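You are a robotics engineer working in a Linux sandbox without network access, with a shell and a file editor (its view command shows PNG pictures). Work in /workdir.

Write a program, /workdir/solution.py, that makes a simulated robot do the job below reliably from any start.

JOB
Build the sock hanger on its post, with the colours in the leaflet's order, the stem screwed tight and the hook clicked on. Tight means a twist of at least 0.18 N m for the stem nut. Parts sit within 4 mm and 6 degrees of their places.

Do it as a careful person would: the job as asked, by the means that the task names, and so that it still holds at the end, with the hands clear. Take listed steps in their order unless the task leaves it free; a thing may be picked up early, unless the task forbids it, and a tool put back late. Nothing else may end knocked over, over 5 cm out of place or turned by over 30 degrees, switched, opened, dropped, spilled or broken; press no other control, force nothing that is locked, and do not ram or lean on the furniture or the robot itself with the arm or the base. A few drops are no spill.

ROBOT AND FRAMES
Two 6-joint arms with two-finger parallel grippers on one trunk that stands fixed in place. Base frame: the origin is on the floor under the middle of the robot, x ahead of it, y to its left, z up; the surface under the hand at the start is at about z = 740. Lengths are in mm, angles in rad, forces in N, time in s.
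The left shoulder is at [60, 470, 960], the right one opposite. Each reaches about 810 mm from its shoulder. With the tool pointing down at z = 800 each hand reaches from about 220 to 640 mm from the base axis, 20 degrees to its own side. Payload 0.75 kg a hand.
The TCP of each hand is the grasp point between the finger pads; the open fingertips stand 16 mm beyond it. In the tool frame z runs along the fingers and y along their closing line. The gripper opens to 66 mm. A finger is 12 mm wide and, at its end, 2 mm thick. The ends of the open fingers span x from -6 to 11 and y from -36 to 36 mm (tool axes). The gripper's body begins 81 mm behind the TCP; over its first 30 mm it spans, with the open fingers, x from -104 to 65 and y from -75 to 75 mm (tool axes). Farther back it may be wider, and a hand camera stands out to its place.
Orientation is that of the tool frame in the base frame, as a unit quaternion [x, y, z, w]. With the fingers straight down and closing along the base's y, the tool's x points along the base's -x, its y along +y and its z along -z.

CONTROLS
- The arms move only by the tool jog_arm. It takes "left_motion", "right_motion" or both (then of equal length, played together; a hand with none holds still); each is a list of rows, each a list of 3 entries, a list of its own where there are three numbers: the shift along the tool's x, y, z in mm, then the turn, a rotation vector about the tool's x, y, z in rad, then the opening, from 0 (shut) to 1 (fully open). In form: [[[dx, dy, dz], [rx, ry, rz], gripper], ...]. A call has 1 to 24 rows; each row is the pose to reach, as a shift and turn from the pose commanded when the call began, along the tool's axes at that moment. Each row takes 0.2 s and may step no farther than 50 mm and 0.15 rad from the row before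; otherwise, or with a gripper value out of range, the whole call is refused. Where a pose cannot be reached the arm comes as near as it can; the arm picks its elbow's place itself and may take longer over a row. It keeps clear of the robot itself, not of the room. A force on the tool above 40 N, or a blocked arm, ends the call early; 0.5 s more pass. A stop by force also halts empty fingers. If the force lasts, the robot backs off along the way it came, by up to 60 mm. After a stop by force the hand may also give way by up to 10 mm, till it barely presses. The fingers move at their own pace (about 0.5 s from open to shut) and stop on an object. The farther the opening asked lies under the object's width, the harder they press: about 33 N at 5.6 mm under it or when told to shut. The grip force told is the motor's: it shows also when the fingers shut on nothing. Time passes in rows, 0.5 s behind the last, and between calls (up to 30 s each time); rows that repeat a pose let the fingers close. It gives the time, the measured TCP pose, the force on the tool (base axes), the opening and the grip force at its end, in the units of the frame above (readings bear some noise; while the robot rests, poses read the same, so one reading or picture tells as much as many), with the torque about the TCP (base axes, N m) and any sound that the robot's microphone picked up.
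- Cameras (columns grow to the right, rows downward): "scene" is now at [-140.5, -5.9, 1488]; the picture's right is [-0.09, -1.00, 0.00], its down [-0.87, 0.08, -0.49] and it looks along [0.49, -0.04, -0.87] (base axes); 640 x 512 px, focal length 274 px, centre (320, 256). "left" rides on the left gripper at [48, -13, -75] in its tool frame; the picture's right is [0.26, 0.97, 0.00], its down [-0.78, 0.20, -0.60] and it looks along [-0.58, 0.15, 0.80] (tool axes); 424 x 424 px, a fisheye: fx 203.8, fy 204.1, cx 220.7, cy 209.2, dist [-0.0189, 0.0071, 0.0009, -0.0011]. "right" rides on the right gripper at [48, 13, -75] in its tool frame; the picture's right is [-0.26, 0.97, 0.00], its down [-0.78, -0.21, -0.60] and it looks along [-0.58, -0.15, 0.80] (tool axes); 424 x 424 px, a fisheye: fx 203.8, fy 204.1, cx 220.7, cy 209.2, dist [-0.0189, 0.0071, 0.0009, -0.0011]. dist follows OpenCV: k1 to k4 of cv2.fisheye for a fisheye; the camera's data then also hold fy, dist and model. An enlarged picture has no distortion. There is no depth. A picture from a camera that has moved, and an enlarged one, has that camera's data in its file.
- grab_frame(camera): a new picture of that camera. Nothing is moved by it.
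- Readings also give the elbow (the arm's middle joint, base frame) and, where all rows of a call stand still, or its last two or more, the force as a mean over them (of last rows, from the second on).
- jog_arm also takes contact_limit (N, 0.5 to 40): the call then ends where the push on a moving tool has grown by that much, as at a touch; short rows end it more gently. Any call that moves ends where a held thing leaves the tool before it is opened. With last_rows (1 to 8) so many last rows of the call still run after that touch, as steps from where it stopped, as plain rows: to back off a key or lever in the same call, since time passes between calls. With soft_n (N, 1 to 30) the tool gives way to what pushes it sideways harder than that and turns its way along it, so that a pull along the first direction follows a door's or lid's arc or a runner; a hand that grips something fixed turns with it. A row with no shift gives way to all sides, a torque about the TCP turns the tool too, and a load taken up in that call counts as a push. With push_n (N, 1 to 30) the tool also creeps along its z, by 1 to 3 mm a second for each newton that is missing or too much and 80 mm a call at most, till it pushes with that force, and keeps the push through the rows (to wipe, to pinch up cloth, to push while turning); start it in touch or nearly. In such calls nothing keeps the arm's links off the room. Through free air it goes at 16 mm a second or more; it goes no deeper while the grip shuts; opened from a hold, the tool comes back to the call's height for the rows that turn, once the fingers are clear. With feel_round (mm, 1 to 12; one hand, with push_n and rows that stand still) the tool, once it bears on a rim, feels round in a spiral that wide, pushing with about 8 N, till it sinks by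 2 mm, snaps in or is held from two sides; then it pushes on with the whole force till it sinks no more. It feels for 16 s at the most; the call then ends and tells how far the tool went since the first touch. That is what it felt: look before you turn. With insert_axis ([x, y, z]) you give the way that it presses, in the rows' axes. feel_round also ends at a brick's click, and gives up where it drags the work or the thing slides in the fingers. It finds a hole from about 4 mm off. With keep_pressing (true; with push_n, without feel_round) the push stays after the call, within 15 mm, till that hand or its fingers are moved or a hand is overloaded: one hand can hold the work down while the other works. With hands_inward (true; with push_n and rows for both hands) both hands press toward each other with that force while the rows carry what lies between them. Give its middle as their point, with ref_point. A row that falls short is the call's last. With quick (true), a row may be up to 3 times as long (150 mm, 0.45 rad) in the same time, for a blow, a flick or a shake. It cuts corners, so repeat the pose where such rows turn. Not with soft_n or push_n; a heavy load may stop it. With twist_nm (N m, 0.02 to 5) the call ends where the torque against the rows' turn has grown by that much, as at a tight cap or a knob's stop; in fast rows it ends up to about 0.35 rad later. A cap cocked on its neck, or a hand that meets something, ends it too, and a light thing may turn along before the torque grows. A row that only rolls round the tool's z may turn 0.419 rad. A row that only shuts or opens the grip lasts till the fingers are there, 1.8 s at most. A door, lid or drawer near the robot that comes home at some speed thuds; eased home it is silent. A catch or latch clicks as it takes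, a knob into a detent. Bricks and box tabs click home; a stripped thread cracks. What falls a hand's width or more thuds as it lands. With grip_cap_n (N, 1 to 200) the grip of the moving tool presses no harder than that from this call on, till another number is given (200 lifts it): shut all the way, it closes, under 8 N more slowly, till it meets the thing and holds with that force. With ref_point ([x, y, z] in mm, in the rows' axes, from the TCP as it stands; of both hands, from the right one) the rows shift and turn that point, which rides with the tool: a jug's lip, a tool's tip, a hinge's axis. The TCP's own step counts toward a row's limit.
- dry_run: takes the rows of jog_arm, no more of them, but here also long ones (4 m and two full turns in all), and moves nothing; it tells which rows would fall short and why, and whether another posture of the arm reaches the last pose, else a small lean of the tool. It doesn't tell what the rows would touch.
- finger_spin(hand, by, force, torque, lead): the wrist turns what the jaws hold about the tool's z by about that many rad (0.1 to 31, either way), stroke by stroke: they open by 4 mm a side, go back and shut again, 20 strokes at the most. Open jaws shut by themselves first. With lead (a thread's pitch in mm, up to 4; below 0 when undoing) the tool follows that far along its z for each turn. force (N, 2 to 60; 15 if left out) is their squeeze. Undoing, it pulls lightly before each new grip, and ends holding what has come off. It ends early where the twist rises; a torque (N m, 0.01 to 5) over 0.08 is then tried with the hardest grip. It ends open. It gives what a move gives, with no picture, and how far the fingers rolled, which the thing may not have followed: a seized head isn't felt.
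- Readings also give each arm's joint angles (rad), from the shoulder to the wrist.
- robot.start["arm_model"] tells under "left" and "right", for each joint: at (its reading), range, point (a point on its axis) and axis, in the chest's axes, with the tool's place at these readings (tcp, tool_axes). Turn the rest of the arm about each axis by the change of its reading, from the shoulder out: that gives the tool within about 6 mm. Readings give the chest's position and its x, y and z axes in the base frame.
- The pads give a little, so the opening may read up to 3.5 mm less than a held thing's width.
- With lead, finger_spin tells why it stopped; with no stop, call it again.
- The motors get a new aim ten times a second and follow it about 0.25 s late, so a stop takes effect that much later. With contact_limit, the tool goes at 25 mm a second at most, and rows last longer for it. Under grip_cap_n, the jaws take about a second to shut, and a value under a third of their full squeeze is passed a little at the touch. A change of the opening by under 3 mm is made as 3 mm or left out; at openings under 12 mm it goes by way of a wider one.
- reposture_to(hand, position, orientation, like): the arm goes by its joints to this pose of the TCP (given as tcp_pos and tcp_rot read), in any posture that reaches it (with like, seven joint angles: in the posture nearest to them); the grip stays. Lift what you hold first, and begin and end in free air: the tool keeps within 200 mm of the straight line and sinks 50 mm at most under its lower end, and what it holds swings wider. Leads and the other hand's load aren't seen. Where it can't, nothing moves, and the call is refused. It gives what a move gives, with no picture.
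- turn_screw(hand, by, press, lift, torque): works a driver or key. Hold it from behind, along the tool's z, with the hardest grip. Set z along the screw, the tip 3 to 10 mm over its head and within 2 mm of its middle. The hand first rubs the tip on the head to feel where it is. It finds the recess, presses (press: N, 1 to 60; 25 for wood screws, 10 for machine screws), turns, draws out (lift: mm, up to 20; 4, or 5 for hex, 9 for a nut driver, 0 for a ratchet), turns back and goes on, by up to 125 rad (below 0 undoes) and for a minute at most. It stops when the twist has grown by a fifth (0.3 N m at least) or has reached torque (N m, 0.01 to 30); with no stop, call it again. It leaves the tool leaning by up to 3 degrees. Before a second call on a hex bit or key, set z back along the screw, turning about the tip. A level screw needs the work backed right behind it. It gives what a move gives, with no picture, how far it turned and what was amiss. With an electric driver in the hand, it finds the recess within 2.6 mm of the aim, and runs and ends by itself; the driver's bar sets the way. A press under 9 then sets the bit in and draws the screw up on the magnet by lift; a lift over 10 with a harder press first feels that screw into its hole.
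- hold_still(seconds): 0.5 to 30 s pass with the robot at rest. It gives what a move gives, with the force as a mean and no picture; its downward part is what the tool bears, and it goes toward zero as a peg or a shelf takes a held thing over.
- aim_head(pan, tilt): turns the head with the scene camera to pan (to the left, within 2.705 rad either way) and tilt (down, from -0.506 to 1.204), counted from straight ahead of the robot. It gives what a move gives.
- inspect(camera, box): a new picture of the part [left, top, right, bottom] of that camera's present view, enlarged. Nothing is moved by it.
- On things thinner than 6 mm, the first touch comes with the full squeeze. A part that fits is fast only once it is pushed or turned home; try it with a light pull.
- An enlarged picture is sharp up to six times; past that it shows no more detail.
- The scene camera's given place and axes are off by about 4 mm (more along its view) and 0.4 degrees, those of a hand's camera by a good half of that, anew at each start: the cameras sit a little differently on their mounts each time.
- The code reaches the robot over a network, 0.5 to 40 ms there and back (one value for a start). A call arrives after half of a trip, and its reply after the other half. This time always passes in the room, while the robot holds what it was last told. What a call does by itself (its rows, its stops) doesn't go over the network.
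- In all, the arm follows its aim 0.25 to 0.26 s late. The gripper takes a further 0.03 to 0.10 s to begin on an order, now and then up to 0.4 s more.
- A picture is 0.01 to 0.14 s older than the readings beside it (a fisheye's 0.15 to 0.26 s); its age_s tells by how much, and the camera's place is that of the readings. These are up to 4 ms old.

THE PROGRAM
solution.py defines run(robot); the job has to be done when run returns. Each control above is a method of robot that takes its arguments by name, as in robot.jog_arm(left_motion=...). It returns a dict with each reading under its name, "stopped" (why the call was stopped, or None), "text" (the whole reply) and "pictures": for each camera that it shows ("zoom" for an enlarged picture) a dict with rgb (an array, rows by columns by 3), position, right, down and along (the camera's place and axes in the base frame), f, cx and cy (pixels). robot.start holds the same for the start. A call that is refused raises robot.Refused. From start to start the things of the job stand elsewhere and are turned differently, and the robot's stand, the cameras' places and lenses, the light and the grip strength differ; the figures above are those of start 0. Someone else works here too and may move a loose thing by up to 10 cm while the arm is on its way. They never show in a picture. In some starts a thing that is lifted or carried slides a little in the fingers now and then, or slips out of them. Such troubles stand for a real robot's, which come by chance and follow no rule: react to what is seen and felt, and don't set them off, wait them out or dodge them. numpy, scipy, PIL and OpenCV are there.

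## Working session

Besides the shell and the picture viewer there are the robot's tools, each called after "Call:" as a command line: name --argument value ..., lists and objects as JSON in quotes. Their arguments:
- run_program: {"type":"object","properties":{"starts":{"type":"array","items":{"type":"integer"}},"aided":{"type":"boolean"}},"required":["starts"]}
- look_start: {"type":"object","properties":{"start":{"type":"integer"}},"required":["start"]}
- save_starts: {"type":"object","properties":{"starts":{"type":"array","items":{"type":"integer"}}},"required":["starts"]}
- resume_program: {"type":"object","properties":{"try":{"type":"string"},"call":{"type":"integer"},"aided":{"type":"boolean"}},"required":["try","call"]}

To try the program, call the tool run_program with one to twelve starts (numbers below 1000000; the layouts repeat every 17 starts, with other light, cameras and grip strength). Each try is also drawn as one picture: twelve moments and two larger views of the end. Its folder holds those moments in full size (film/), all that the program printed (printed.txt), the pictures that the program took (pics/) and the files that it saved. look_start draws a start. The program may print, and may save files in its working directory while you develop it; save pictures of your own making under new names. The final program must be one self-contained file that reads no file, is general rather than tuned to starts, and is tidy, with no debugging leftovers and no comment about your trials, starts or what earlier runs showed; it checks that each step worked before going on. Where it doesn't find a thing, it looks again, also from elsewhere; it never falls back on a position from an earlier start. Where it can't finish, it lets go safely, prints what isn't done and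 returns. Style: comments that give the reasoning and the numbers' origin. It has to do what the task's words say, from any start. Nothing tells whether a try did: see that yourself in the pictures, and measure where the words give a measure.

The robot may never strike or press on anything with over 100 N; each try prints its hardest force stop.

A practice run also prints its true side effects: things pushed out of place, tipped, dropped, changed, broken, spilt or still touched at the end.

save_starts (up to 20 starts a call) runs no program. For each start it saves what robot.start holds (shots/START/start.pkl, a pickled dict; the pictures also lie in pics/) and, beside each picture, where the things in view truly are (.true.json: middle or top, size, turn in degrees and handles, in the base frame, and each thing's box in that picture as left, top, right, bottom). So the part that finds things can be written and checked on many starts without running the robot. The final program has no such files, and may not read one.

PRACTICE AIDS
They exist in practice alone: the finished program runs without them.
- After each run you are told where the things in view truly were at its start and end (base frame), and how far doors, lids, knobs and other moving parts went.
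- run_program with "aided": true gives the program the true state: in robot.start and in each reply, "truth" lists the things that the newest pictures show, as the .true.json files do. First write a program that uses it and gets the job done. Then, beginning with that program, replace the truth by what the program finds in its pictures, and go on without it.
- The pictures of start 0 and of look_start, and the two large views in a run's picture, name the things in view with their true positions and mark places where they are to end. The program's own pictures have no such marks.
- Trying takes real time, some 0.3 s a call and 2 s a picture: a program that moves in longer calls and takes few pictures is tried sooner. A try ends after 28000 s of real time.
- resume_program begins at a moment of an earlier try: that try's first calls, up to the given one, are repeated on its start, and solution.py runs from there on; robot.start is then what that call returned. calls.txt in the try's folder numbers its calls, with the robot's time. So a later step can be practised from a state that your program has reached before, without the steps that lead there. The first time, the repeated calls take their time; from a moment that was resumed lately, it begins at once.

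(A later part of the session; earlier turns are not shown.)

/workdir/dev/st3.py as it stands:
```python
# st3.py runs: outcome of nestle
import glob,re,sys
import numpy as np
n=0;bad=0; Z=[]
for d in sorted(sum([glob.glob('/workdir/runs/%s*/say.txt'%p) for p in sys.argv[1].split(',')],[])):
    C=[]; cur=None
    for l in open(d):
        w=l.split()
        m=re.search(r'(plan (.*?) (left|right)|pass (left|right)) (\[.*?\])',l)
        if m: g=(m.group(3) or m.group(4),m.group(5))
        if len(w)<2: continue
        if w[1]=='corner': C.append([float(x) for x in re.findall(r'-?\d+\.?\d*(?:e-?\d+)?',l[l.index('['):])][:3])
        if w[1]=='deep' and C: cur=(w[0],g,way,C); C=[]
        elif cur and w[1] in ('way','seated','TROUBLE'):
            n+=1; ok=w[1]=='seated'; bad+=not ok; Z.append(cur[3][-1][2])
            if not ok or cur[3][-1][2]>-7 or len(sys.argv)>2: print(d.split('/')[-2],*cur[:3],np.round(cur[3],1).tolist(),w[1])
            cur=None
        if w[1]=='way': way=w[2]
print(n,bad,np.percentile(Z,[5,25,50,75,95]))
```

Call:
run_program --starts '[357,358,359,360,361,362,363,365,366,368,369,371]'

```text
start 357: the program ran to its end; ended at 1861 s after 1178 calls; force stops 0; side effects: none; picture: runs/039_start357/film.png
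truly, at the start (base frame, mm): blue peg arm middle [375.0, 234.0, 785.0], turned -5.0 degrees; green peg arm middle [382.0, -327.0, 785.0], turned -5.0 degrees; yellow peg arm middle [382.0, 322.0, 785.0], turned -5.0 degrees; pink peg arm middle [375.0, -414.0, 785.0], turned -5.0 degrees; blue peg arm middle [386.0, -283.0, 785.0], turned -5.0 degrees; green peg arm middle [379.0, 278.0, 785.0], turned -5.0 degrees; yellow peg arm middle [378.0, -371.0, 785.0], turned -5.0 degrees; pink peg arm middle [372.0, 191.0, 785.0], turned -5.0 degrees; locking disc middle [576.0, 58.0, 749.0], turned -144.0 degrees; stem nut middle [301.0, -145.0, 754.0], turned 4.0 degrees; swivel hook middle [652.0, -120.0, 747.0], turned -64.0 degrees; eight-sided hub middle [430.0, 0.0, 831.0], turned -90.0 degrees; arm rack middle [352.0, 258.0, 774.0], turned -95.0 degrees; arm rack middle [355.0, -346.0, 774.0], turned -95.0 degrees; peg board middle [515.0, -310.0, 751.0], turned -90.0 degrees
truly, at the end (base frame, mm): blue peg arm middle [431.0, 96.0, 799.0], turned 89.0 degrees; green peg arm middle [497.0, -69.0, 799.0], turned -46.0 degrees; yellow peg arm middle [526.0, -2.0, 799.0], turned -1.0 degrees; pink peg arm middle [361.0, -67.0, 799.0], turned -136.0 degrees; blue peg arm middle [429.0, -96.0, 799.0], turned -91.0 degrees; green peg arm middle [363.0, 69.0, 799.0], turned 134.0 degrees; yellow peg arm middle [334.0, 1.0, 799.0], turned 179.0 degrees; pink peg arm middle [499.0, 67.0, 799.0], turned 44.0 degrees; locking disc middle [430.0, -1.0, 846.0], turned -127.0 degrees; stem nut middle [430.0, 0.0, 888.0], turned -114.0 degrees; swivel hook middle [430.0, 0.0, 952.0], turned 170.0 degrees; arm rack middle [358.0, -345.0, 774.0], turned -94.0 degrees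; arm rack middle [355.0, 255.0, 774.0], turned -95.0 degrees; peg board middle [515.0, -310.0, 751.0], turned -90.0 degrees
Trying again, since the right arm was stopped: stopped in row 4 (right hand): the held thing left the tool; the commanded pose is now the measured one.
Trying again, since the green peg arm has slid in the fingers.
Trying again, since the yellow peg arm has slid in the fingers.
Trying again, since the yellow peg arm has slid in the fingers.
Trying again, since the yellow peg arm has slid in the fingers.
Trying again, since no free way for the left hand.
The stem nut is down, and tightened with 0.62 N m.
The sock hanger is built.

start 358: the program ran to its end; ended at 1378 s after 910 calls; force stops 0; side effects: none; picture: runs/039_start358/film.png
truly, at the start (base frame, mm): blue peg arm middle [354.0, 268.0, 785.0], turned 1.0 degrees; green peg arm middle [380.0, -337.0, 785.0], turned 31.0 degrees; yellow peg arm middle [354.0, 356.0, 785.0], turned 1.0 degrees; pink peg arm middle [424.0, -413.0, 785.0], turned 31.0 degrees; blue peg arm middle [357.0, -299.0, 785.0], turned 31.0 degrees; green peg arm middle [354.0, 312.0, 785.0], turned 1.0 degrees; yellow peg arm middle [402.0, -375.0, 785.0], turned 31.0 degrees; pink peg arm middle [355.0, 224.0, 785.0], turned 1.0 degrees; locking disc middle [524.0, 317.0, 749.0], turned 51.0 degrees; stem nut middle [318.0, -123.0, 754.0], turned -171.0 degrees; swivel hook middle [553.0, -116.0, 747.0], turned -89.0 degrees; eight-sided hub middle [480.0, 0.0, 831.0], turned -90.0 degrees; arm rack middle [329.0, 290.0, 774.0], turned -89.0 degrees; arm rack middle [369.0, -369.0, 774.0], turned -59.0 degrees; peg board middle [565.0, -310.0, 751.0], turned -90.0 degrees
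truly, at the end (base frame, mm): blue peg arm middle [483.0, 96.0, 799.0], turned 88.0 degrees; green peg arm middle [546.0, -70.0, 799.0], turned -47.0 degrees; yellow peg arm middle [576.0, -3.0, 799.0], turned -2.0 degrees; pink peg arm middle [410.0, -66.0, 799.0], turned -137.0 degrees; blue peg arm middle [477.0, -96.0, 799.0], turned -92.0 degrees; green peg arm middle [414.0, 70.0, 799.0], turned 133.0 degrees; yellow peg arm middle [384.0, 2.0, 799.0], turned 178.0 degrees; pink peg arm middle [550.0, 66.0, 799.0], turned 43.0 degrees; locking disc middle [480.0, 0.0, 846.0], turned 61.0 degrees; stem nut middle [480.0, 0.0, 888.0], turned -174.0 degrees; swivel hook middle [480.0, 0.0, 952.0], turned 90.0 degrees; arm rack middle [372.0, -366.0, 774.0], turned -60.0 degrees; arm rack middle [332.0, 286.0, 774.0], turned -89.0 degrees; peg board middle [565.0, -310.0, 751.0], turned -90.0 degrees
The stem nut is down, and tightened with 0.46 N m.
The sock hanger is built.

start 359: the program ran to its end; ended at 1500 s after 1018 calls; force stops 0; side effects: none; picture: runs/039_start359/film.png
truly, at the start (base frame, mm): blue peg arm middle [337.0, 133.0, 785.0], turned -2.0 degrees; green peg arm middle [350.0, -435.0, 785.0], turned 15.0 degrees; yellow peg arm middle [340.0, 221.0, 785.0], turned -2.0 degrees; pink peg arm middle [373.0, -520.0, 785.0], turned 15.0 degrees; blue peg arm middle [339.0, -392.0, 785.0], turned 15.0 degrees; green peg arm middle [338.0, 177.0, 785.0], turned -2.0 degrees; yellow peg arm middle [361.0, -477.0, 785.0], turned 15.0 degrees; pink peg arm middle [336.0, 89.0, 785.0], turned -2.0 degrees; locking disc middle [566.0, 158.0, 749.0], turned 89.0 degrees; stem nut middle [293.0, -272.0, 754.0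], turned 0.0 degrees; swivel hook middle [520.0, -223.0, 749.0], turned 39.0 degrees; arm rack middle [312.0, 156.0, 774.0], turned -92.0 degrees; eight-sided hub middle [430.0, -100.0, 831.0], turned -90.0 degrees; arm rack middle [331.0, -463.0, 774.0], turned -75.0 degrees; peg board middle [509.0, -330.0, 751.0], turned -102.0 degrees
truly, at the end (base frame, mm): blue peg arm middle [433.0, -4.0, 799.0], turned 88.0 degrees; green peg arm middle [496.0, -170.0, 799.0], turned -47.0 degrees; yellow peg arm middle [526.0, -103.0, 799.0], turned -2.0 degrees; pink peg arm middle [360.0, -166.0, 799.0], turned -137.0 degrees; blue peg arm middle [427.0, -196.0, 799.0], turned -92.0 degrees; green peg arm middle [364.0, -30.0, 799.0], turned 133.0 degrees; yellow peg arm middle [334.0, -97.0, 799.0], turned 178.0 degrees; pink peg arm middle [500.0, -34.0, 799.0], turned 43.0 degrees; locking disc middle [429.0, -100.0, 846.0], turned 7.0 degrees; stem nut middle [430.0, -100.0, 888.0], turned 127.0 degrees; swivel hook middle [430.0, -100.0, 952.0], turned 91.0 degrees; arm rack middle [338.0, -462.0, 774.0], turned -75.0 degrees; peg board middle [509.0, -330.0, 751.0], turned -102.0 degrees; arm rack middle [316.0, 154.0, 774.0], turned -92.0 degrees; eight-sided hub middle [430.0, -100.0, 831.0], turned -92.0 degrees
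Trying again, since the yellow peg arm has slid in the fingers.
Trying again, since the yellow peg arm has slid in the fingers.
The stem nut is down, and tightened with 0.41 N m.
The sock hanger is built.

start 360: the program ran to its end; ended at 1386 s after 927 calls; force stops 0; side effects: none; picture: runs/039_start360/film.png
truly, at the start (base frame, mm): blue peg arm middle [509.0, 304.0, 785.0], turned 36.0 degrees; green peg arm middle [474.0, -286.0, 785.0], turned -3.0 degrees; yellow peg arm middle [458.0, 375.0, 785.0], turned 36.0 degrees; pink peg arm middle [470.0, -373.0, 785.0], turned -3.0 degrees; blue peg arm middle [477.0, -242.0, 785.0], turned -3.0 degrees; green peg arm middle [483.0, 339.0, 785.0], turned 36.0 degrees; yellow peg arm middle [472.0, -330.0, 785.0], turned -3.0 degrees; pink peg arm middle [535.0, 268.0, 785.0], turned 36.0 degrees; locking disc middle [386.0, -39.0, 749.0], turned 41.0 degrees; stem nut middle [725.0, -416.0, 754.0], turned 66.0 degrees; swivel hook middle [522.0, -158.0, 747.0], turned -103.0 degrees; eight-sided hub middle [530.0, -50.0, 831.0], turned -90.0 degrees; arm rack middle [476.0, 306.0, 774.0], turned -54.0 degrees; arm rack middle [448.0, -306.0, 774.0], turned -93.0 degrees
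truly, at the end (base frame, mm): blue peg arm middle [530.0, 46.0, 799.0], turned 90.0 degrees; green peg arm middle [599.0, -118.0, 799.0], turned -45.0 degrees; yellow peg arm middle [627.0, -50.0, 799.0], turned 0.0 degrees; pink peg arm middle [462.0, -118.0, 799.0], turned -135.0 degrees; blue peg arm middle [530.0, -146.0, 799.0], turned -90.0 degrees; green peg arm middle [462.0, 18.0, 799.0], turned 135.0 degrees; yellow peg arm middle [434.0, -50.0, 799.0], turned 180.0 degrees; pink peg arm middle [598.0, 18.0, 799.0], turned 45.0 degrees; locking disc middle [531.0, -50.0, 846.0], turned -170.0 degrees; stem nut middle [530.0, -50.0, 888.0], turned -132.0 degrees; swivel hook middle [530.0, -50.0, 952.0], turned 160.0 degrees; arm rack middle [449.0, -305.0, 774.0], turned -92.0 degrees; arm rack middle [479.0, 305.0, 774.0], turned -54.0 degrees
The stem nut is down, and tightened with 0.35 N m.
The sock hanger is built.

start 361: the program ran to its end; ended at 1425 s after 965 calls; force stops 0; side effects: none; picture: runs/039_start361/film.png
truly, at the start (base frame, mm): blue peg arm middle [417.0, 259.0, 785.0], turned 4.0 degrees; green peg arm middle [363.0, -227.0, 785.0], turned 15.0 degrees; yellow peg arm middle [411.0, 347.0, 785.0], turned 4.0 degrees; pink peg arm middle [387.0, -312.0, 785.0], turned 15.0 degrees; blue peg arm middle [352.0, -184.0, 785.0], turned 15.0 degrees; green peg arm middle [414.0, 303.0, 785.0], turned 4.0 degrees; yellow peg arm middle [375.0, -269.0, 785.0], turned 15.0 degrees; pink peg arm middle [420.0, 215.0, 785.0], turned 4.0 degrees; locking disc middle [563.0, 191.0, 749.0], turned 75.0 degrees; stem nut middle [406.0, -121.0, 754.0], turned 173.0 degrees; swivel hook middle [532.0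, -397.0, 747.0], turned 134.0 degrees; eight-sided hub middle [480.0, 50.0, 831.0], turned -90.0 degrees; arm rack middle [390.0, 279.0, 774.0], turned -86.0 degrees; arm rack middle [344.0, -255.0, 774.0], turned -75.0 degrees; peg board middle [565.0, -260.0, 751.0], turned -90.0 degrees
truly, at the end (base frame, mm): blue peg arm middle [483.0, 146.0, 799.0], turned 89.0 degrees; green peg arm middle [547.0, -20.0, 799.0], turned -46.0 degrees; yellow peg arm middle [576.0, 47.0, 799.0], turned -1.0 degrees; pink peg arm middle [410.0, -17.0, 799.0], turned -136.0 degrees; blue peg arm middle [478.0, -46.0, 799.0], turned -91.0 degrees; green peg arm middle [414.0, 120.0, 799.0], turned 134.0 degrees; yellow peg arm middle [384.0, 52.0, 799.0], turned 179.0 degrees; pink peg arm middle [550.0, 116.0, 799.0], turned 44.0 degrees; locking disc middle [480.0, 50.0, 846.0], turned 76.0 degrees; stem nut middle [480.0, 50.0, 888.0], turned -83.0 degrees; swivel hook middle [480.0, 50.0, 952.0], turned 110.0 degrees; arm rack middle [399.0, 287.0, 774.0], turned -83.0 degrees; arm rack middle [348.0, -254.0, 774.0], turned -74.0 degrees; peg board middle [565.0, -260.0, 751.0], turned -90.0 degrees
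The stem nut is down, and tightened with 0.31 N m.
The sock hanger is built.

start 362: the program ran to its end; ended at 949 s after 557 calls; force stops 0; side effects: none; picture: runs/039_start362/film.png
truly, at the start (base frame, mm): blue peg arm middle [440.0, 337.0, 785.0], turned -25.0 degrees; green peg arm middle [408.0, -252.0, 785.0], turned -3.0 degrees; yellow peg arm middle [478.0, 416.0, 785.0], turned -25.0 degrees; pink peg arm middle [403.0, -340.0, 785.0], turned -3.0 degrees; blue peg arm middle [411.0, -208.0, 785.0], turned -3.0 degrees; green peg arm middle [459.0, 377.0, 785.0], turned -25.0 degrees; yellow peg arm middle [405.0, -296.0, 785.0], turned -3.0 degrees; pink peg arm middle [421.0, 297.0, 785.0], turned -25.0 degrees; locking disc middle [590.0, 183.0, 749.0], turned 163.0 degrees; stem nut middle [637.0, -377.0, 754.0], turned -96.0 degrees; swivel hook middle [481.0, -127.0, 747.0], turned 91.0 degrees; arm rack middle [381.0, -273.0, 774.0], turned -93.0 degrees; arm rack middle [426.0, 368.0, 774.0], turned -115.0 degrees; eight-sided hub middle [530.0, 50.0, 831.0], turned -90.0 degrees
truly, at the end (base frame, mm): blue peg arm middle [556.0, 130.0, 809.0], turned 88.0 degrees; green peg arm middle [618.0, -36.0, 809.0], turned -47.0 degrees; yellow peg arm middle [592.0, 543.0, 776.0], turned -149.0 degrees; pink peg arm middle [403.0, -340.0, 785.0], turned -4.0 degrees; blue peg arm middle [549.0, -62.0, 809.0], turned -92.0 degrees; green peg arm middle [487.0, 105.0, 809.0], turned 133.0 degrees; yellow peg arm middle [406.0, -296.0, 785.0], turned -4.0 degrees; pink peg arm middle [425.0, 296.0, 785.0], turned -26.0 degrees; locking disc middle [666.0, 366.0, 749.0], turned -179.0 degrees; stem nut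 middle [637.0, -377.0, 754.0], turned -96.0 degrees; swivel hook middle [493.0, -482.0, 747.0], turned -122.0 degrees; arm rack middle [432.0, 366.0, 774.0], turned -116.0 degrees; arm rack middle [382.0, -273.0, 774.0], turned -94.0 degrees; peg board middle [615.0, -260.0, 751.0], turned -90.0 degrees
Trying again, since the cameras do not find the yellow peg arm over its seat.
Trying again, since the yellow peg arm has slid in the fingers.
Trying again, since the cameras do not find the yellow peg arm over its seat.
Trying again, since the cameras do not find the yellow peg arm over its seat.
Trying again, since the cameras do not find the yellow peg arm over its seat.
Giving up, since the cameras do not find the yellow peg arm over its seat.
Not done: yellow peg arm, pink peg arm, yellow peg arm, pink peg arm, disc, stem nut, hook

start 363: the program ran to its end; ended at 1807 s after 1235 calls; force stops 0; side effects: none; picture: runs/039_start363/film.png
truly, at the start (base frame, mm): blue peg arm middle [416.0, 215.0, 785.0], turned -6.0 degrees; green peg arm middle [415.0, -342.0, 785.0], turned -5.0 degrees; yellow peg arm middle [425.0, 302.0, 785.0], turned -6.0 degrees; pink peg arm middle [407.0, -430.0, 785.0], turned -5.0 degrees; blue peg arm middle [419.0, -298.0, 785.0], turned -5.0 degrees; green peg arm middle [421.0, 258.0, 785.0], turned -6.0 degrees; yellow peg arm middle [411.0, -386.0, 785.0], turned -5.0 degrees; pink peg arm middle [412.0, 171.0, 785.0], turned -6.0 degrees; locking disc middle [612.0, 243.0, 749.0], turned 113.0 degrees; stem nut middle [484.0, -156.0, 754.0], turned 3.0 degrees; swivel hook middle [609.0, -213.0, 747.0], turned 80.0 degrees; eight-sided hub middle [480.0, 0.0, 831.0], turned -90.0 degrees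; arm rack middle [393.0, 239.0, 774.0], turned -96.0 degrees; arm rack middle [388.0, -362.0, 774.0], turned -95.0 degrees
truly, at the end (base frame, mm): blue peg arm middle [480.0, 96.0, 799.0], turned 90.0 degrees; green peg arm middle [547.0, -69.0, 799.0], turned -45.0 degrees; yellow peg arm middle [576.0, -1.0, 799.0], turned 0.0 degrees; pink peg arm middle [411.0, -68.0, 799.0], turned -135.0 degrees; blue peg arm middle [479.0, -97.0, 799.0], turned -90.0 degrees; green peg arm middle [412.0, 68.0, 799.0], turned 135.0 degrees; yellow peg arm middle [383.0, 0.0, 799.0], turned 180.0 degrees; pink peg arm middle [548.0, 67.0, 799.0], turned 45.0 degrees; locking disc middle [480.0, -1.0, 846.0], turned 22.0 degrees; stem nut middle [480.0, 0.0, 888.0], turned 143.0 degrees; swivel hook middle [480.0, 0.0, 952.0], turned 89.0 degrees; arm rack middle [389.0, -363.0, 774.0], turned -97.0 degrees; arm rack middle [394.0, 243.0, 774.0], turned -93.0 degrees; peg board middle [645.0, -338.0, 751.0], turned -57.0 degrees
Trying again, since the stem nut could not be gripped.
Trying again, since the stem nut could not be gripped.
The stem nut is down, and tightened with 0.42 N m.
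The sock hanger is built.

start 365: the program ran to its end; ended at 1561 s after 1069 calls; force stops 0; side effects: none; picture: runs/039_start365/film.png
truly, at the start (base frame, mm): blue peg arm middle [443.0, 234.0, 785.0], turned 3.0 degrees; green peg arm middle [442.0, -320.0, 785.0], turned 20.0 degrees; yellow peg arm middle [438.0, 322.0, 785.0], turned 3.0 degrees; pink peg arm middle [472.0, -403.0, 785.0], turned 20.0 degrees; blue peg arm middle [427.0, -279.0, 785.0], turned 20.0 degrees; green peg arm middle [441.0, 278.0, 785.0], turned 3.0 degrees; yellow peg arm middle [457.0, -361.0, 785.0], turned 20.0 degrees; pink peg arm middle [446.0, 190.0, 785.0], turned 3.0 degrees; locking disc middle [717.0, 341.0, 749.0], turned -150.0 degrees; stem nut middle [647.0, 73.0, 754.0], turned -157.0 degrees; swivel hook middle [483.0, -215.0, 747.0], turned -117.0 degrees; arm rack middle [416.0, 255.0, 774.0], turned -87.0 degrees; eight-sided hub middle [530.0, 0.0, 831.0], turned -90.0 degrees; arm rack middle [426.0, -349.0, 774.0], turned -70.0 degrees
truly, at the end (base frame, mm): blue peg arm middle [533.0, 96.0, 799.0], turned 89.0 degrees; green peg arm middle [597.0, -70.0, 799.0], turned -46.0 degrees; yellow peg arm middle [626.0, -2.0, 799.0], turned -1.0 degrees; pink peg arm middle [460.0, -66.0, 799.0], turned -136.0 degrees; blue peg arm middle [528.0, -96.0, 799.0], turned -91.0 degrees; green peg arm middle [463.0, 69.0, 799.0], turned 134.0 degrees; yellow peg arm middle [434.0, 2.0, 799.0], turned 179.0 degrees; pink peg arm middle [600.0, 66.0, 799.0], turned 44.0 degrees; locking disc middle [530.0, 0.0, 846.0], turned -166.0 degrees; stem nut middle [530.0, 0.0, 888.0], turned 84.0 degrees; swivel hook middle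 [530.0, 0.0, 952.0], turned 159.0 degrees; arm rack middle [429.0, -346.0, 774.0], turned -71.0 degrees; arm rack middle [423.0, 252.0, 774.0], turned -86.0 degrees; peg board middle [615.0, -310.0, 751.0], turned -90.0 degrees
The stem nut is down, and tightened with 0.48 N m.
The sock hanger is built.

start 366: the program ran to its end; ended at 1261 s after 869 calls; force stops 0; side effects: none; picture: runs/039_start366/film.png
truly, at the start (base frame, mm): blue peg arm middle [400.0, 193.0, 785.0], turned 27.0 degrees; green peg arm middle [407.0, -284.0, 785.0], turned -14.0 degrees; yellow peg arm middle [361.0, 272.0, 785.0], turned 27.0 degrees; pink peg arm middle [386.0, -370.0, 785.0], turned -14.0 degrees; blue peg arm middle [418.0, -242.0, 785.0], turned -14.0 degrees; green peg arm middle [381.0, 232.0, 785.0], turned 27.0 degrees; yellow peg arm middle [397.0, -327.0, 785.0], turned -14.0 degrees; pink peg arm middle [420.0, 154.0, 785.0], turned 27.0 degrees; locking disc middle [542.0, 262.0, 749.0], turned 73.0 degrees; stem nut middle [416.0, -490.0, 754.0], turned 43.0 degrees; swivel hook middle [694.0, -259.0, 747.0], turned 130.0 degrees; arm rack middle [367.0, 201.0, 774.0], turned -63.0 degrees; eight-sided hub middle [480.0, -50.0, 831.0], turned -90.0 degrees; arm rack middle [377.0, -299.0, 774.0], turned -104.0 degrees; peg board middle [565.0, -360.0, 751.0], turned -90.0 degrees
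truly, at the end (base frame, mm): blue peg arm middle [482.0, 46.0, 799.0], turned 88.0 degrees; green peg arm middle [546.0, -120.0, 799.0], turned -46.0 degrees; yellow peg arm middle [384.0, -48.0, 799.0], turned 178.0 degrees; pink peg arm middle [410.0, -117.0, 799.0], turned -136.0 degrees; blue peg arm middle [477.0, -146.0, 799.0], turned -91.0 degrees; green peg arm middle [414.0, 20.0, 799.0], turned 133.0 degrees; yellow peg arm middle [576.0, -53.0, 799.0], turned -2.0 degrees; pink peg arm middle [550.0, 16.0, 799.0], turned 44.0 degrees; locking disc middle [479.0, -50.0, 846.0], turned 78.0 degrees; stem nut middle [480.0, -50.0, 888.0], turned 164.0 degrees; swivel hook middle [480.0, -50.0, 952.0], turned 90.0 degrees; arm rack middle [380.0, -298.0, 774.0], turned -104.0 degrees; peg board middle [565.0, -360.0, 751.0], turned -90.0 degrees; arm rack middle [366.0, 193.0, 774.0], turned -65.0 degrees
The stem nut is down, and tightened with 0.28 N m.
The sock hanger is built.

start 368: the program ran to its end; ended at 1442 s after 944 calls; force stops 0; side effects: none; picture: runs/039_start368/film.png
truly, at the start (base frame, mm): blue peg arm middle [361.0, 307.0, 785.0], turned -1.0 degrees; green peg arm middle [360.0, -264.0, 785.0], turned -2.0 degrees; yellow peg arm middle [362.0, 395.0, 785.0], turned -1.0 degrees; pink peg arm middle [357.0, -352.0, 785.0], turned -2.0 degrees; blue peg arm middle [361.0, -220.0, 785.0], turned -2.0 degrees; green peg arm middle [361.0, 351.0, 785.0], turned -1.0 degrees; yellow peg arm middle [358.0, -308.0, 785.0], turned -2.0 degrees; pink peg arm middle [361.0, 263.0, 785.0], turned -1.0 degrees; locking disc middle [615.0, 296.0, 749.0], turned -81.0 degrees; stem nut middle [314.0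, -405.0, 754.0], turned 112.0 degrees; swivel hook middle [572.0, -201.0, 753.0], turned 87.0 degrees; eight-sided hub middle [480.0, 50.0, 831.0], turned -90.0 degrees; arm rack middle [333.0, -285.0, 774.0], turned -92.0 degrees; arm rack middle [336.0, 329.0, 774.0], turned -91.0 degrees; peg board middle [606.0, -195.0, 751.0], turned -78.0 degrees
truly, at the end (base frame, mm): blue peg arm middle [482.0, 146.0, 799.0], turned 89.0 degrees; green peg arm middle [547.0, -19.0, 799.0], turned -46.0 degrees; yellow peg arm middle [576.0, 48.0, 799.0], turned -1.0 degrees; pink peg arm middle [410.0, -17.0, 799.0], turned -136.0 degrees; blue peg arm middle [478.0, -46.0, 799.0], turned -91.0 degrees; green peg arm middle [413.0, 119.0, 799.0], turned 134.0 degrees; yellow peg arm middle [384.0, 52.0, 799.0], turned 179.0 degrees; pink peg arm middle [549.0, 117.0, 799.0], turned 44.0 degrees; locking disc middle [480.0, 50.0, 846.0], turned -84.0 degrees; stem nut middle [480.0, 50.0, 888.0], turned -117.0 degrees; swivel hook middle [480.0, 50.0, 952.0], turned 109.0 degrees; arm rack middle [342.0, 325.0, 774.0], turned -90.0 degrees; arm rack middle [337.0, -281.0, 774.0], turned -93.0 degrees
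The stem nut is down, and tightened with 0.56 N m.
The sock hanger is built.

start 369: the program ran to its end; ended at 1353 s after 897 calls; force stops 0; side effects: none; picture: runs/039_start369/film.png
truly, at the start (base frame, mm): blue peg arm middle [362.0, 320.0, 785.0], turned -4.0 degrees; green peg arm middle [370.0, -253.0, 785.0], turned -3.0 degrees; yellow peg arm middle [368.0, 407.0, 785.0], turned -4.0 degrees; pink peg arm middle [365.0, -340.0, 785.0], turned -3.0 degrees; blue peg arm middle [372.0, -209.0, 785.0], turned -3.0 degrees; green peg arm middle [365.0, 364.0, 785.0], turned -4.0 degrees; yellow peg arm middle [368.0, -297.0, 785.0], turned -3.0 degrees; pink peg arm middle [358.0, 276.0, 785.0], turned -4.0 degrees; locking disc middle [511.0, 306.0, 749.0], turned 91.0 degrees; stem nut middle [274.0, -102.0, 754.0], turned -113.0 degrees; swivel hook middle [343.0, -71.0, 747.0], turned -47.0 degrees; eight-sided hub middle [430.0, 50.0, 831.0], turned -90.0 degrees; arm rack middle [338.0, 344.0, 774.0], turned -94.0 degrees; arm rack middle [343.0, -273.0, 774.0], turned -93.0 degrees; peg board middle [515.0, -260.0, 751.0], turned -90.0 degrees; leaflet middle [749.0, -20.0, 873.0], turned -95.0 degrees
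truly, at the end (base frame, mm): blue peg arm middle [432.0, 146.0, 799.0], turned 89.0 degrees; green peg arm middle [363.0, 119.0, 799.0], turned 134.0 degrees; yellow peg arm middle [526.0, 48.0, 799.0], turned -1.0 degrees; pink peg arm middle [360.0, -17.0, 799.0], turned -136.0 degrees; blue peg arm middle [427.0, -46.0, 799.0], turned -91.0 degrees; green peg arm middle [496.0, -20.0, 799.0], turned -46.0 degrees; yellow peg arm middle [334.0, 52.0, 799.0], turned 179.0 degrees; pink peg arm middle [499.0, 116.0, 799.0], turned 44.0 degrees; locking disc middle [429.0, 50.0, 846.0], turned -91.0 degrees; stem nut middle [430.0, 50.0, 888.0], turned -97.0 degrees; swivel hook middle [430.0, 50.0, 952.0], turned 110.0 degrees; arm rack middle [343.0, 338.0, 774.0], turned -93.0 degrees; arm rack middle [348.0, -272.0, 774.0], turned -92.0 degrees; peg board middle [515.0, -260.0, 751.0], turned -90.0 degrees
The stem nut is down, and tightened with 0.31 N m.
The sock hanger is built.

start 371: the program ran to its end; ended at 1576 s after 1029 calls; force stops 0; side effects: none; picture: runs/039_start371/film.png
truly, at the start (base frame, mm): blue peg arm middle [472.0, 196.0, 785.0], turned -6.0 degrees; green peg arm middle [470.0, -251.0, 785.0], turned -1.0 degrees; yellow peg arm middle [481.0, 283.0, 785.0], turned -6.0 degrees; pink peg arm middle [469.0, -339.0, 785.0], turned -1.0 degrees; blue peg arm middle [471.0, -207.0, 785.0], turned -1.0 degrees; green peg arm middle [476.0, 239.0, 785.0], turned -6.0 degrees; yellow peg arm middle [470.0, -295.0, 785.0], turned -1.0 degrees; pink peg arm middle [467.0, 152.0, 785.0], turned -6.0 degrees; locking disc middle [368.0, -6.0, 749.0], turned 137.0 degrees; stem nut middle [324.0, -228.0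, 754.0], turned 34.0 degrees; swivel hook middle [576.0, -275.0, 751.0], turned -128.0 degrees; eight-sided hub middle [480.0, -50.0, 831.0], turned -90.0 degrees; arm rack middle [444.0, -272.0, 774.0], turned -91.0 degrees; arm rack middle [448.0, 220.0, 774.0], turned -96.0 degrees
truly, at the end (base frame, mm): blue peg arm middle [482.0, 46.0, 799.0], turned 89.0 degrees; green peg arm middle [547.0, -119.0, 799.0], turned -46.0 degrees; yellow peg arm middle [384.0, -48.0, 799.0], turned 179.0 degrees; pink peg arm middle [411.0, -117.0, 799.0], turned -136.0 degrees; blue peg arm middle [479.0, -146.0, 799.0], turned -91.0 degrees; green peg arm middle [414.0, 19.0, 799.0], turned 134.0 degrees; yellow peg arm middle [576.0, -52.0, 799.0], turned -1.0 degrees; pink peg arm middle [549.0, 16.0, 799.0], turned 44.0 degrees; locking disc middle [480.0, -50.0, 846.0], turned -171.0 degrees; stem nut middle [480.0, -50.0, 888.0], turned 143.0 degrees; swivel hook middle [480.0, -50.0, 952.0], turned -159.0 degrees; arm rack middle [448.0, -270.0, 774.0], turned -90.0 degrees; arm rack middle [453.0, 216.0, 774.0], turned -97.0 degrees
Trying again, since the green peg arm has slid in the fingers.
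The stem nut is down, and tightened with 0.42 N m.
The sock hanger is built.
```

```bash
cd /workdir; cp solution.py /tmp/solution_039.py; for s in 357 359 362 363 371; do echo "== $s"; grep -E "TROUBLE|HEARD|WEDGED" runs/039_start$s/say.txt | cut -c1-140; done; python3 dev/st3.py 039 2>&1 | tail -15
```

```text
== 357
 154 HEARD None stopped in row 4 (right hand): the held thing left the tool; the commanded pose is now the measured one
 154 TROUBLE the right arm was stopped: stopped in row 4 (right hand): the held thing left the tool; the commanded pose is now the measured 
 555 TROUBLE the green peg arm has slid in the fingers 
 838 TROUBLE the yellow peg arm has slid in the fingers 
 861 TROUBLE the yellow peg arm has slid in the fingers 
1045 TROUBLE the yellow peg arm has slid in the fingers 
1063 TROUBLE no free way for the left hand 
1840 HEARD None stopped in row 2 (right hand): it sank and bears again, or is held from two sides; the commanded pose is now the measured on
1846 HEARD snap None
== 359
 544 TROUBLE the yellow peg arm has slid in the fingers 
 586 TROUBLE the yellow peg arm has slid in the fingers 
1483 HEARD snap None
== 362
 588 TROUBLE the cameras do not find the yellow peg arm over its seat 
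 630 TROUBLE the yellow peg arm has slid in the fingers 
 722 TROUBLE the cameras do not find the yellow peg arm over its seat 
 780 TROUBLE the cameras do not find the yellow peg arm over its seat 
 867 TROUBLE the cameras do not find the yellow peg arm over its seat 
 919 TROUBLE the cameras do not find the yellow peg arm over its seat 
== 363
1137 HEARD None stopped in row 2 (left hand): it sank and bears again, or is held from two sides; the commanded pose is now the measured one
1228 TROUBLE the stem nut could not be gripped 
1315 TROUBLE the stem nut could not be gripped 
1790 HEARD snap None
== 371
 443 TROUBLE the green peg arm has slid in the fingers 
1562 HEARD snap None
039_start357 812 ('right', '[3,9/-10t]') 4 [[4.7, 3.0, -4.5], [2.9, 1.1, -7.0], [2.5, 0.2, -11.3], [2.8, 0.2, -15.2]] way
039_start357 1032 ('right', '[3,9/-10t]') 4 [[4.2, 2.0, -2.4], [1.4, 0.2, -4.9], [-5.9, -7.1, -5.0], [-7.0, -6.0, -5.3], [-7.3, -3.6, -5.6]] way
039_start357 1324 ('right', '[3,9/-5o]') 12 [[3.4, 2.3, -3.8], [-0.4, -3.0, -6.1], [-0.4, -3.3, -6.7], [-0.2, -3.4, -9.7]] way
039_start362 532 ('left', '[3,9/-15t]') 0 [[3.6, 3.5, -2.3], [1.4, 0.3, -5.0], [1.2, -0.4, -10.3], [1.3, -0.8, -13.6]] way
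039_start365 539 ('left', '[3,9/+35t]') 1 [[5.2, 3.8, -0.6], [0.2, -1.8, 4.0], [-2.8, -9.9, -1.4], [-0.0, -10.3, -1.9], [0.8, -9.6, -1.8]] way
039_start365 597 ('left', '[3,9/+35t]') 1 [[5.7, 5.0, 1.7], [1.0, -0.1, 6.4], [-2.5, -8.3, -1.3], [-0.8, -8.6, -1.3], [0.5, -7.7, -1.3]] way
039_start371 660 ('right', '[3,9/+15o]') 1 [[4.0, 4.4, -0.3], [-1.0, -1.4, 3.9], [-2.4, -6.4, -0.0], [-1.5, -6.2, -0.2], [-0.1, -4.8, -0.0]] way
99 7 [-18.848 -15.095 -13.46  -11.86   -7.682]
```

```bash
cd /workdir; grep -n "yellow\|green" runs/039_start362/say.txt | head -30 | cut -c1-120
```

```text
55: 268 plan green peg arm right [96,7/-30t] 3.8 
56: 283 sight green peg arm 2 0.78 [-1.99 -1.42 -0.64] mm [-0.05 -0.38  0.42] deg
60: 303 sight green peg arm 2 0.73 [ 0.79 -2.25  0.3 ] mm [-0.76  0.7  -0.58] deg
77: 368   seated green peg arm True [ 0.24 -0.1   0.37] mm [ 0.97  1.51 -0.01] deg
78: 368 plan green peg arm left [3,9/-10o] 2.7 
79: 379 sight green peg arm 2 0.76 [ 0.08 -0.41  0.52] mm [ 0.52 -0.67  0.34] deg
95: 459   seated green peg arm True [ 0.35 -0.06  0.64] mm [-1.68  1.32  0.01] deg
96: 459 plan yellow peg arm left [3,9/-15t] 1.7 
97: 469 sight yellow peg arm 2 0.79 [ 2.04 -0.98  0.3 ] mm [ 0.9   0.12 -0.56] deg
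125: 588 TROUBLE the cameras do not find the yellow peg arm over its seat 
137: 630 TROUBLE the yellow peg arm has slid in the fingers 
138: 663 plan yellow peg arm left [3,9/-15t] 1.0 
139: 669 sight yellow peg arm 2 0.71 [3.96 6.31 2.95] mm [ 2.27 -2.38 -0.8 ] deg
154: 722 TROUBLE the cameras do not find the yellow peg arm over its seat 
168: 780 TROUBLE the cameras do not find the yellow peg arm over its seat 
169: 814 plan yellow peg arm left [3,9/-15t] 1.0 
170: 820 sight yellow peg arm 2 0.72 [-2.29  2.73  2.46] mm [ 1.18 -1.19  1.1 ] deg
185: 867 TROUBLE the cameras do not find the yellow peg arm over its seat 
199: 919 TROUBLE the cameras do not find the yellow peg arm over its seat 
200: 949 END ['yellow peg arm', 'pink peg arm', 'yellow peg arm', 'pink peg arm', 'disc', 'stem nut', 'hook']
```

```bash
cd /workdir; sed -n 97,137p runs/039_start362/say.txt | cut -c1-190; cat dev/showm.py
```

```text
 469 sight yellow peg arm 2 0.79 [ 2.04 -0.98  0.3 ] mm [ 0.9   0.12 -0.56] deg
 476 close left width 10.8 [-0.01  0.63  0.04] mm [-0.21  0.06 -0.09] deg
 478   rack 1385 0.89 0.34 [6.2, -1.6, -1.1]
 479 way 0 [0.97 1.17 1.38 1.46 1.66 1.77]
 495 watch 90 15
 500 measure [0.53 0.77 0.76 0.71] [ 73 114 242 216] tool [-1.11  0.9  -0.55] mm [ 0.43 -0.04 -0.45] deg part [-0.36  1.25  0.41] mm [ 0.07 -2.87  1.25] deg
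 507 measure [0.52 0.77 0.76 0.73] [ 78 121 208 195] tool [-0.07  0.08 -0.01] mm [ 0.41 -0.04  0.01] deg part [-0.26 -0.05  0.03] mm [-0.18 -0.05 -0.09] deg
 507 watch 15 15
 520 measure2 [0.76 0.78 0.7  0.55] [120 148 197  92] tool [ 0.1  -0.39 -0.35] mm [-0.41 -0.07 -0.16] deg part [ 0.18 -0.15 -0.18] mm [-0.15 -0.22 -0.02] deg
 525   corner [ 3.65  3.47 -2.29] mm [0. 0. 0.] deg
 527   corner [ 1.37  0.27 -5.02] mm [0. 0. 0.] deg
 531   corner [  1.25  -0.42 -10.31] mm [0. 0. 0.] deg
 532   corner [  1.33  -0.77 -13.6 ] mm [0. 0. 0.] deg
 532   deep [ 1.18 -0.81  8.3 ] mm [-0.79  0.12 -0.7 ] deg
 533 measure [0.69 0.6  0.77 0.54] [ 43  98 199  68] tool [ 0.57 -0.39  0.24] mm [0.34 0.22 1.27] deg part [-7.71  0.43 -0.13] mm [ 1.78  0.48 -0.32] deg
 539 way 8 [0.93 1.13 1.3  1.46 1.66 1.73 1.82]
 550 watch 90 15
 556 measure [0.65 0.65 0.   0.22] [ 53 137   0 191] tool [10.04 -1.61 -7.65] mm [0.14 1.48 0.23] deg part [ 2.31 -1.78 -2.41] mm [-0.85 -1.99  1.45] deg
 556 slid 0.63 148 [5.25 0.23 5.33] mm [ 0.16 -0.51 -0.28] deg
 556 measure [0.65 0.65 0.   0.22] [ 54 139   0 189] tool [10.31 -1.4  -6.75] mm [0.12 1.29 0.3 ] deg part [-4.65 -0.89 -0.65] mm [-0.32 -2.22  1.63] deg
 556 watch 15 15
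 572 measure [0.57 0.76 0.   0.07] [ 77 141   0  92] tool [ 4.63 -2.12  5.49] mm [-1.33 -0.25 -0.27] deg part [-0.19  0.88  1.22] mm [-0.    0.49  0.41] deg
 572 slid 0.76 133 [ 6.39 -1.08 -0.53] mm [-1.56 -1.7  -1.63] deg
 572 measure [0.53 0.76 0.   0.1 ] [ 72 137   0 109] tool [ 1.48 -1.46  3.82] mm [-2.55  0.37  0.69] deg part [-3.34  1.83  1.55] mm [ 0.22 -1.34  1.14] deg
 572 watch 75 45
 588 measure [0.61 0.69 0.   0.08] [ 60 140   0 193] tool [7.27 0.16 1.67] mm [ 1.68 -0.4  -1.59] deg part [ 0.78 -1.52  0.2 ] mm [-1.43 -0.73  0.24] deg
 588 slid 0.74 134 [ 8.89 -0.86  2.91] mm [0.2  0.96 2.24] deg
 588 measure [0.62 0.75 0.   0.11] [ 59  99   0 196] tool [ 8.22 -1.2   1.98] mm [ 2.66 -0.25 -0.96] deg part [-8.83 -0.98  0.32] mm [-1.46  0.09  0.23] deg
 588 TROUBLE the cameras do not find the yellow peg arm over its seat 
 602 way 0 [0.97 1.17 1.38 1.46 1.66 1.77]
 605 watch 90 25
 610 measure [0.6  0.74 0.13 0.11] [ 74 131 215 220] tool [-0.34 -2.17 -0.73] mm [1.61 1.74 1.91] deg part [ 1.26 -0.6   1.52] mm [-1.38 -0.08  0.72] deg
 610 slid 0.75 135 [5.64 1.44 4.42] mm [ 0.05 -0.31 -0.89] deg
 610 measure [0.61 0.73 0.13 0.12] [ 68 133 214 218] tool [-0.26 -2.66 -1.69] mm [1.8  2.08 2.02] deg part [-4.78  0.53  4.92] mm [-0.9   0.14  1.02] deg
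 610 watch 15 25
 624 measure [0.63 0.69 0.14 0.12] [ 64 159 230  92] tool [-6.99 -0.04 -4.55] mm [ 0.88  2.98 -1.1 ] deg part [ 0.82 -1.11  1.01] mm [-1.39  0.    0.13] deg
 624 slid 0.71 157 [ 1.54 -0.05 -2.91] mm [ 1.8  -1.83 -3.09] deg
 624 measure [0.61 0.69 0.17 0.12] [ 70 152 223  90] tool [-6.91 -0.84 -7.62] mm [ 0.9   2.29 -0.05] deg part [ 2.74 -0.21 -0.67] mm [-0.68 -2.71  0.87] deg
 624 watch 0 15
 630 measure [0.58 0.7  0.   0.39] [ 70  38   0 114] tool [-2.27 14.33 -7.51] mm [ 0.65 -1.6  -0.06] deg part [-0.66 -0.89 -2.59] mm [-0.41  0.14  1.  ] deg
 630 TROUBLE the yellow peg arm has slid in the fingers 
exec(open('/workdir/dev/base.py').read())
# showm.py run slice [scale cols]: measure views with the fitted edges
def shape_of(n): return ARMS[n.split()[0]] if 'peg arm' in n else {'hub':HUB,'disc':DISC,'stem nut':NUT,'hook':HOOK,'post':POST,'rack':RACK,'board':BOARD,'leaflet':LEAFLET,'furniture':FURNITURE}[n]
if __name__=='__main__':
  L=load(sys.argv[1]); E=[(i,e) for i,e in enumerate(L) if e['tag']=='measure']; print(len(E)); ims=[]
  for i,e in (eval('E[%s]'%sys.argv[2]) if ':' in sys.argv[2] else [E[int(k)] for k in sys.argv[2].split(',')]):
    v=unpack(e['view']); x=e['x']; c=e['centre']; ride=x[e['k']]
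    items=[(shape_of(e['name']),nudged(e['part'],x[0]*e.get('held',1)+x[2]-ride,c))]+[(shape_of(n),nudged(T,-ride,c)) for n,T in e['things'] if n in e['refs']]
    hid=[(gripper_shape(round(e['widths'][0])),nudged(e['own'],x[0]-ride,c)),(gripper_shape(round(e['widths'][1])),nudged(e['mate'],x[1]-ride,c))]+[(shape_of(n),nudged(T,-ride,c)) for n,T in e['things'][1:] if T is not None and n not in e['refs']]
    im=v.rgb.astype(np.uint8)[:,:,::-1].copy(); im=cv2.resize(im,None,fx=1.5,fy=1.5,interpolation=cv2.INTER_CUBIC)
    for b,(S,T) in enumerate(items):
        t=Trace(S,T,v,hid+items[:b]+items[b+1:])
        for (u,w),k in zip((t.uv+0.5)*1.5-0.5,t.kind): cv2.circle(im,(int(u*16),int(w*16)),12,[(255,0,0),(0,0,255),(0,255,0)][k],-1,cv2.LINE_AA,4)
    ims.append(label(im,str(i)))
  sheet(ims,int(sys.argv[4]) if len(sys.argv)>4 else 2,sc=float(sys.argv[3]) if len(sys.argv)>3 else 1)
```

```bash
cd /workdir; awk '$1>=775 && $1<=1110' runs/039_start357/say.txt | cut -c1-180; echo; awk '$1>=1140 && $1<=1400' runs/039_start363/say.txt | cut -c1-150
```

```text
 779 measure [0.49 0.78 0.7  0.73] [ 77 104 204 175] tool [0.23 2.   0.45] mm [ 1.44  1.13 -0.36] deg part [-1.22  0.3   0.35] mm [ 0.62 -1.4   0.24] deg
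 785 measure [0.42 0.78 0.69 0.69] [ 79  93 177 150] tool [ 0.18 -0.17  0.22] mm [-0.18  0.31  0.12] deg part [0.08 0.29 0.12] mm [ 0.18 -0.27 -0.19] deg
 785 watch 0 25
 800 measure2 [0.78 0.69 0.69 0.64] [ 92 190 150  88] tool [-0.81  0.53 -1.63] mm [-0.22  0.21 -0.4 ] deg part [-1.19  0.17 -0.7 ] mm [0.   1.24 0.09] deg
 806   corner [ 4.74  3.01 -4.51] mm [0. 0. 0.] deg
 808   corner [ 2.88  1.13 -7.05] mm [0. 0. 0.] deg
 811   corner [  2.52   0.15 -11.28] mm [0. 0. 0.] deg
 812   corner [  2.77   0.15 -15.16] mm [0. 0. 0.] deg
 812   deep [ 2.63 -0.11  6.74] mm [0.7  0.25 0.31] deg
 813 measure [0.7  0.8  0.69 0.69] [ 33 141 172  53] tool [0.92 0.49 1.91] mm [-0.94 -1.26 -0.57] deg part [-12.13  -0.57   1.03] mm [0.07 1.41 0.65] deg
 820 way 12 [0.91 1.11 1.23 1.35 1.55 1.66 1.71]
 829 watch 270 15
 838 measure [0.65 0.7  0.64 0.63] [ 45  75 148 135] tool [-2.07  4.01 -9.76] mm [-4.49 -2.67 -0.02] deg part [-1.46  0.22 -0.89] mm [-0.09 10.35 -0.14] deg
 838 TROUBLE the yellow peg arm has slid in the fingers 
 853 way 5 [1.83 2.03 2.08 2.63]
 855 watch 270 15
 861 measure [0.74 0.76 0.7  0.47] [ 47 119 149 133] tool [ 0.24  1.92 -5.77] mm [-8.29  1.37  2.05] deg part [ 8.13  0.23 -1.44] mm [0.21 0.58 0.4 ] deg
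 861 TROUBLE the yellow peg arm has slid in the fingers 
 893 plan yellow peg arm right [3,9/-10t] 0.9 
 899 sight yellow peg arm 2 0.72 [ 0.26 -3.64  0.29] mm [ 1.33 -1.68  0.24] deg
 905 close right width 11.0 [ 0.62  0.67 -0.12] mm [-0.15  0.17  0.17] deg
 907 way 4 [0.91 1.11 1.35 1.35 1.55 1.71 1.78]
 917 watch 255 15
 923 measure [0.49 0.77 0.67 0.61] [ 65 108 194 154] tool [ 0.49  3.14 -5.32] mm [-8.21  2.11  1.89] deg part [-1.39 -0.03  1.43] mm [ 0.27 -2.   -0.91] deg
 930 measure [0.36 0.74 0.7  0.64] [ 83  92 180 159] tool [-0.67  0.04 -1.63] mm [-0.65 -0.97 -0.24] deg part [ 0.9  -0.98 -0.49] mm [-0.64  0.36 -0.4 ] deg
 938 watch 345 25
 948 measure2 [0.75 0.11 0.64 0.36] [ 91 158 159  28] tool [-0.83  0.9  -2.96] mm [ 0.2   0.28 -1.94] deg part [-0.46  0.34 -1.34] mm [ 0.1   0.15 -0.65] deg
 948 slid 0.20 125 [ 0.19  3.65 -8.54] mm [ 1.36  4.25 -1.  ] deg
 948 measure2 [0.73 0.12 0.62 0.51] [ 77 155 159  37] tool [-1.09  3.38 -7.78] mm [ 0.08  0.54 -0.65] deg part [-2.69  0.98 -3.67] mm [0.23 3.43 0.42] deg
 948 watch 285 15
 963 measure2 [0.7  0.69 0.54 0.47] [ 96 111 159 103] tool [-0.67  2.38 -0.06] mm [-2.42  0.21 -0.46] deg part [-0.86 -0.29 -0.22] mm [-0.72  0.82 -0.01] deg
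 969 measure [0.34 0.73 0.66 0.62] [128 104 186  91] tool [ 0.54 -1.24  0.71] mm [ 1.27 -0.44 -0.18] deg part [ 0.81 -0.28  0.15] mm [-0.1  -0.67  0.52] deg
 969 watch 225 35
 978 measure2 [0.72 0.68 0.61 0.69] [111 108  98 105] tool [-0.59  0.07 -0.29] mm [ 0.22 -0.03  0.22] deg part [-0.57  0.1  -0.14] mm [0.09 0.5  0.2 ] deg
 985 measure [0.17 0.66 0.68 0.7 ] [ 78  90 183 109] tool [ 0.69 -0.12 -0.04] mm [ 0.42 -0.1  -0.15] deg part [-0.04 -0.02  0.42] mm [-0.27 -0.4   0.33] deg
 993 watch 15 15
1002 measure2 [0.58 0.22 0.69 0.48] [102  97 106  91] tool [0.78 0.59 0.16] mm [-1.58 -0.18  1.2 ] deg part [ 0.48 -0.28 -0.01] mm [-0.52 -0.27  0.36] deg
1002 slid 0.40 68 [-0.5   5.29 -3.44] mm [  1.74 -55.05  -2.56] deg
1002 measure2 [0.22 0.33 0.64 0.18] [ 51  73 124 113] tool [-8.63 -6.95  2.15] mm [ 2.65 -0.49  0.41] deg part [-5.62 -0.08  1.48] mm [0.79 3.   0.84] deg
1002 watch 315 15
1010 measure2 [0.58 0.74 0.68 0.68] [103 123 113 183] tool [ 0.52  0.66 -0.1 ] mm [-0.47  0.36 -1.33] deg part [ 0.25 -0.06 -0.11] mm [-0.14  0.   -0.48] deg
1016   corner [ 4.16  2.02 -2.45] mm [0. 0. 0.] deg
1018   corner [ 1.43  0.22 -4.94] mm [0. 0. 0.] deg
1021   corner [-5.88 -7.14 -5.01] mm [0. 0. 0.] deg
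1023   corner [-7.01 -6.   -5.27] mm [0. 0. 0.] deg
1032   corner [-7.28 -3.63 -5.57] mm [0. 0. 0.] deg
1032   deep [-7.11  3.83 16.29] mm [ 0.08  1.22 -0.33] deg
1033 measure [0.46 0.66 0.62 0.66] [ 57 133 144 169] tool [-0.47 -0.72  9.21] mm [ 4.95  1.17 -1.04] deg part [-3.18  1.91 -0.11] mm [ 2.93 -2.09  0.6 ] deg
1039 way 8 [0.91 1.11 1.16 1.35 1.55 1.6  1.71]
1042 watch 315 15
1045 measure [0.47 0.78 0.69 0.72] [ 35 124 164 163] tool [0.95 3.34 1.4 ] mm [-1.72  1.91 -1.64] deg part [-2.77  2.13  3.03] mm [1.6  0.84 0.16] deg
1045 TROUBLE the yellow peg arm has slid in the fingers 
1059 pass left [130,7/-60t] 0.3
1063 TROUBLE no free way for the left hand 
1090 plan yellow peg arm right [3,9/-10t] 0.9 
1095 sight yellow peg arm 2 0.71 [ 3.32  6.18 -5.43] mm [-1.25 -0.91  0.58] deg
1101 close right width 11.0 [-0.34  0.41  0.52] mm [ 0.07 -0.01 -0.26] deg
1102 way 4 [0.91 1.11 1.35 1.35 1.55 1.71 1.78]

1146 measure [0.77 0.68 0.59 0.69] [146 151 124 595] tool [-0.74  0.1   1.84] mm [ 0.44 -0.44  0.41] deg part [0.72 0.33 0.11] mm [ 0.27 -0.43 -0.52] 
1146   seated disc True [0.72 0.33 0.71] mm [  0.55  -0.13 -90.52] deg
1146 plan stem nut right [2,31/+35o] 0.3 
1154 sight stem nut 2 0.44 [ 1.29 -0.63 -0.74] mm [-0.33  0.79  0.04] deg
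1163 plan stem nut right [2,31/+35o] 0.3 
1171 sight stem nut 2 0.48 [-2.95 -0.91 -0.49] mm [-0.34  0.81 -0.17] deg
1176 plan stem nut right [2,31/+35o] 0.3 
1185 sight stem nut 2 0.48 [-3.21 -0.98 -0.32] mm [-0.33  0.77 -0.46] deg
1190 plan stem nut right [2,31/+35o] 0.3 
1198 sight stem nut 2 0.49 [-2.87 -1.05 -0.26] mm [-0.3   0.71 -0.4 ] deg
1203 plan stem nut right [2,31/+35o] 0.3 
1210 sight stem nut 2 0.45 [-3.68 -0.8  -0.46] mm [-0.37  0.88 -0.32] deg
1215 plan stem nut right [2,31/+35o] 0.3 
1223 sight stem nut 2 0.48 [-3.23 -0.81 -0.13] mm [-0.31  0.73 -0.19] deg
1228 TROUBLE the stem nut could not be gripped 
1240 plan stem nut right [2,31/+35o] 0.3 
1247 sight stem nut 2 0.48 [-2.58 -1.26 -0.4 ] mm [-0.34  0.82 -0.35] deg
1252 plan stem nut right [2,31/+35o] 0.3 
1260 sight stem nut 2 0.48 [-2.68 -0.77 -0.47] mm [-0.34  0.8  -0.28] deg
1264 plan stem nut right [2,31/+35o] 0.3 
1272 sight stem nut 2 0.48 [-2.97 -0.94 -0.16] mm [-0.35  0.83 -0.08] deg
1277 plan stem nut right [2,31/+35o] 0.3 
1285 sight stem nut 2 0.48 [-3.12 -1.15 -0.38] mm [-0.31  0.73 -0.43] deg
1290 plan stem nut right [2,31/+35o] 0.3 
1298 sight stem nut 2 0.47 [-3.21 -1.02 -0.28] mm [-0.29  0.69 -0.29] deg
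1302 plan stem nut right [2,31/+35o] 0.3 
1310 sight stem nut 2 0.49 [-2.47 -1.24 -0.28] mm [-0.32  0.76 -0.18] deg
1315 TROUBLE the stem nut could not be gripped 
1327 plan stem nut right [2,31/+35o] 0.3 
1334 sight stem nut 2 0.47 [-3.08 -0.89 -0.69] mm [-0.36  0.84 -0.2 ] deg
1339 plan stem nut right [2,31/+35o] 0.3 
1346 sight stem nut 2 0.49 [-2.09 -0.55 -0.86] mm [-0.29  0.68 -0.22] deg
1351 plan stem nut right [2,31/+35o] 0.3 
1359 sight stem nut 2 0.49 [-0.47 -0.47 -1.09] mm [-0.03  0.08  0.02] deg
1364 plan stem nut right [2,31/+35o] 0.3 
1372 sight stem nut 2 0.49 [-2.43 -0.72 -0.49] mm [-0.34  0.8  -0.18] deg
1377 plan stem nut right [2,31/+35o] 0.3 
1384 sight stem nut 2 0.48 [-3.36 -1.09 -0.44] mm [-0.33  0.79 -0.41] deg
1389 plan stem nut right [2,31/+35o] 0.3 
1397 sight stem nut 2 0.50 [-2.37 -0.44 -0.84] mm [-0.28  0.66 -0.2 ] deg
```

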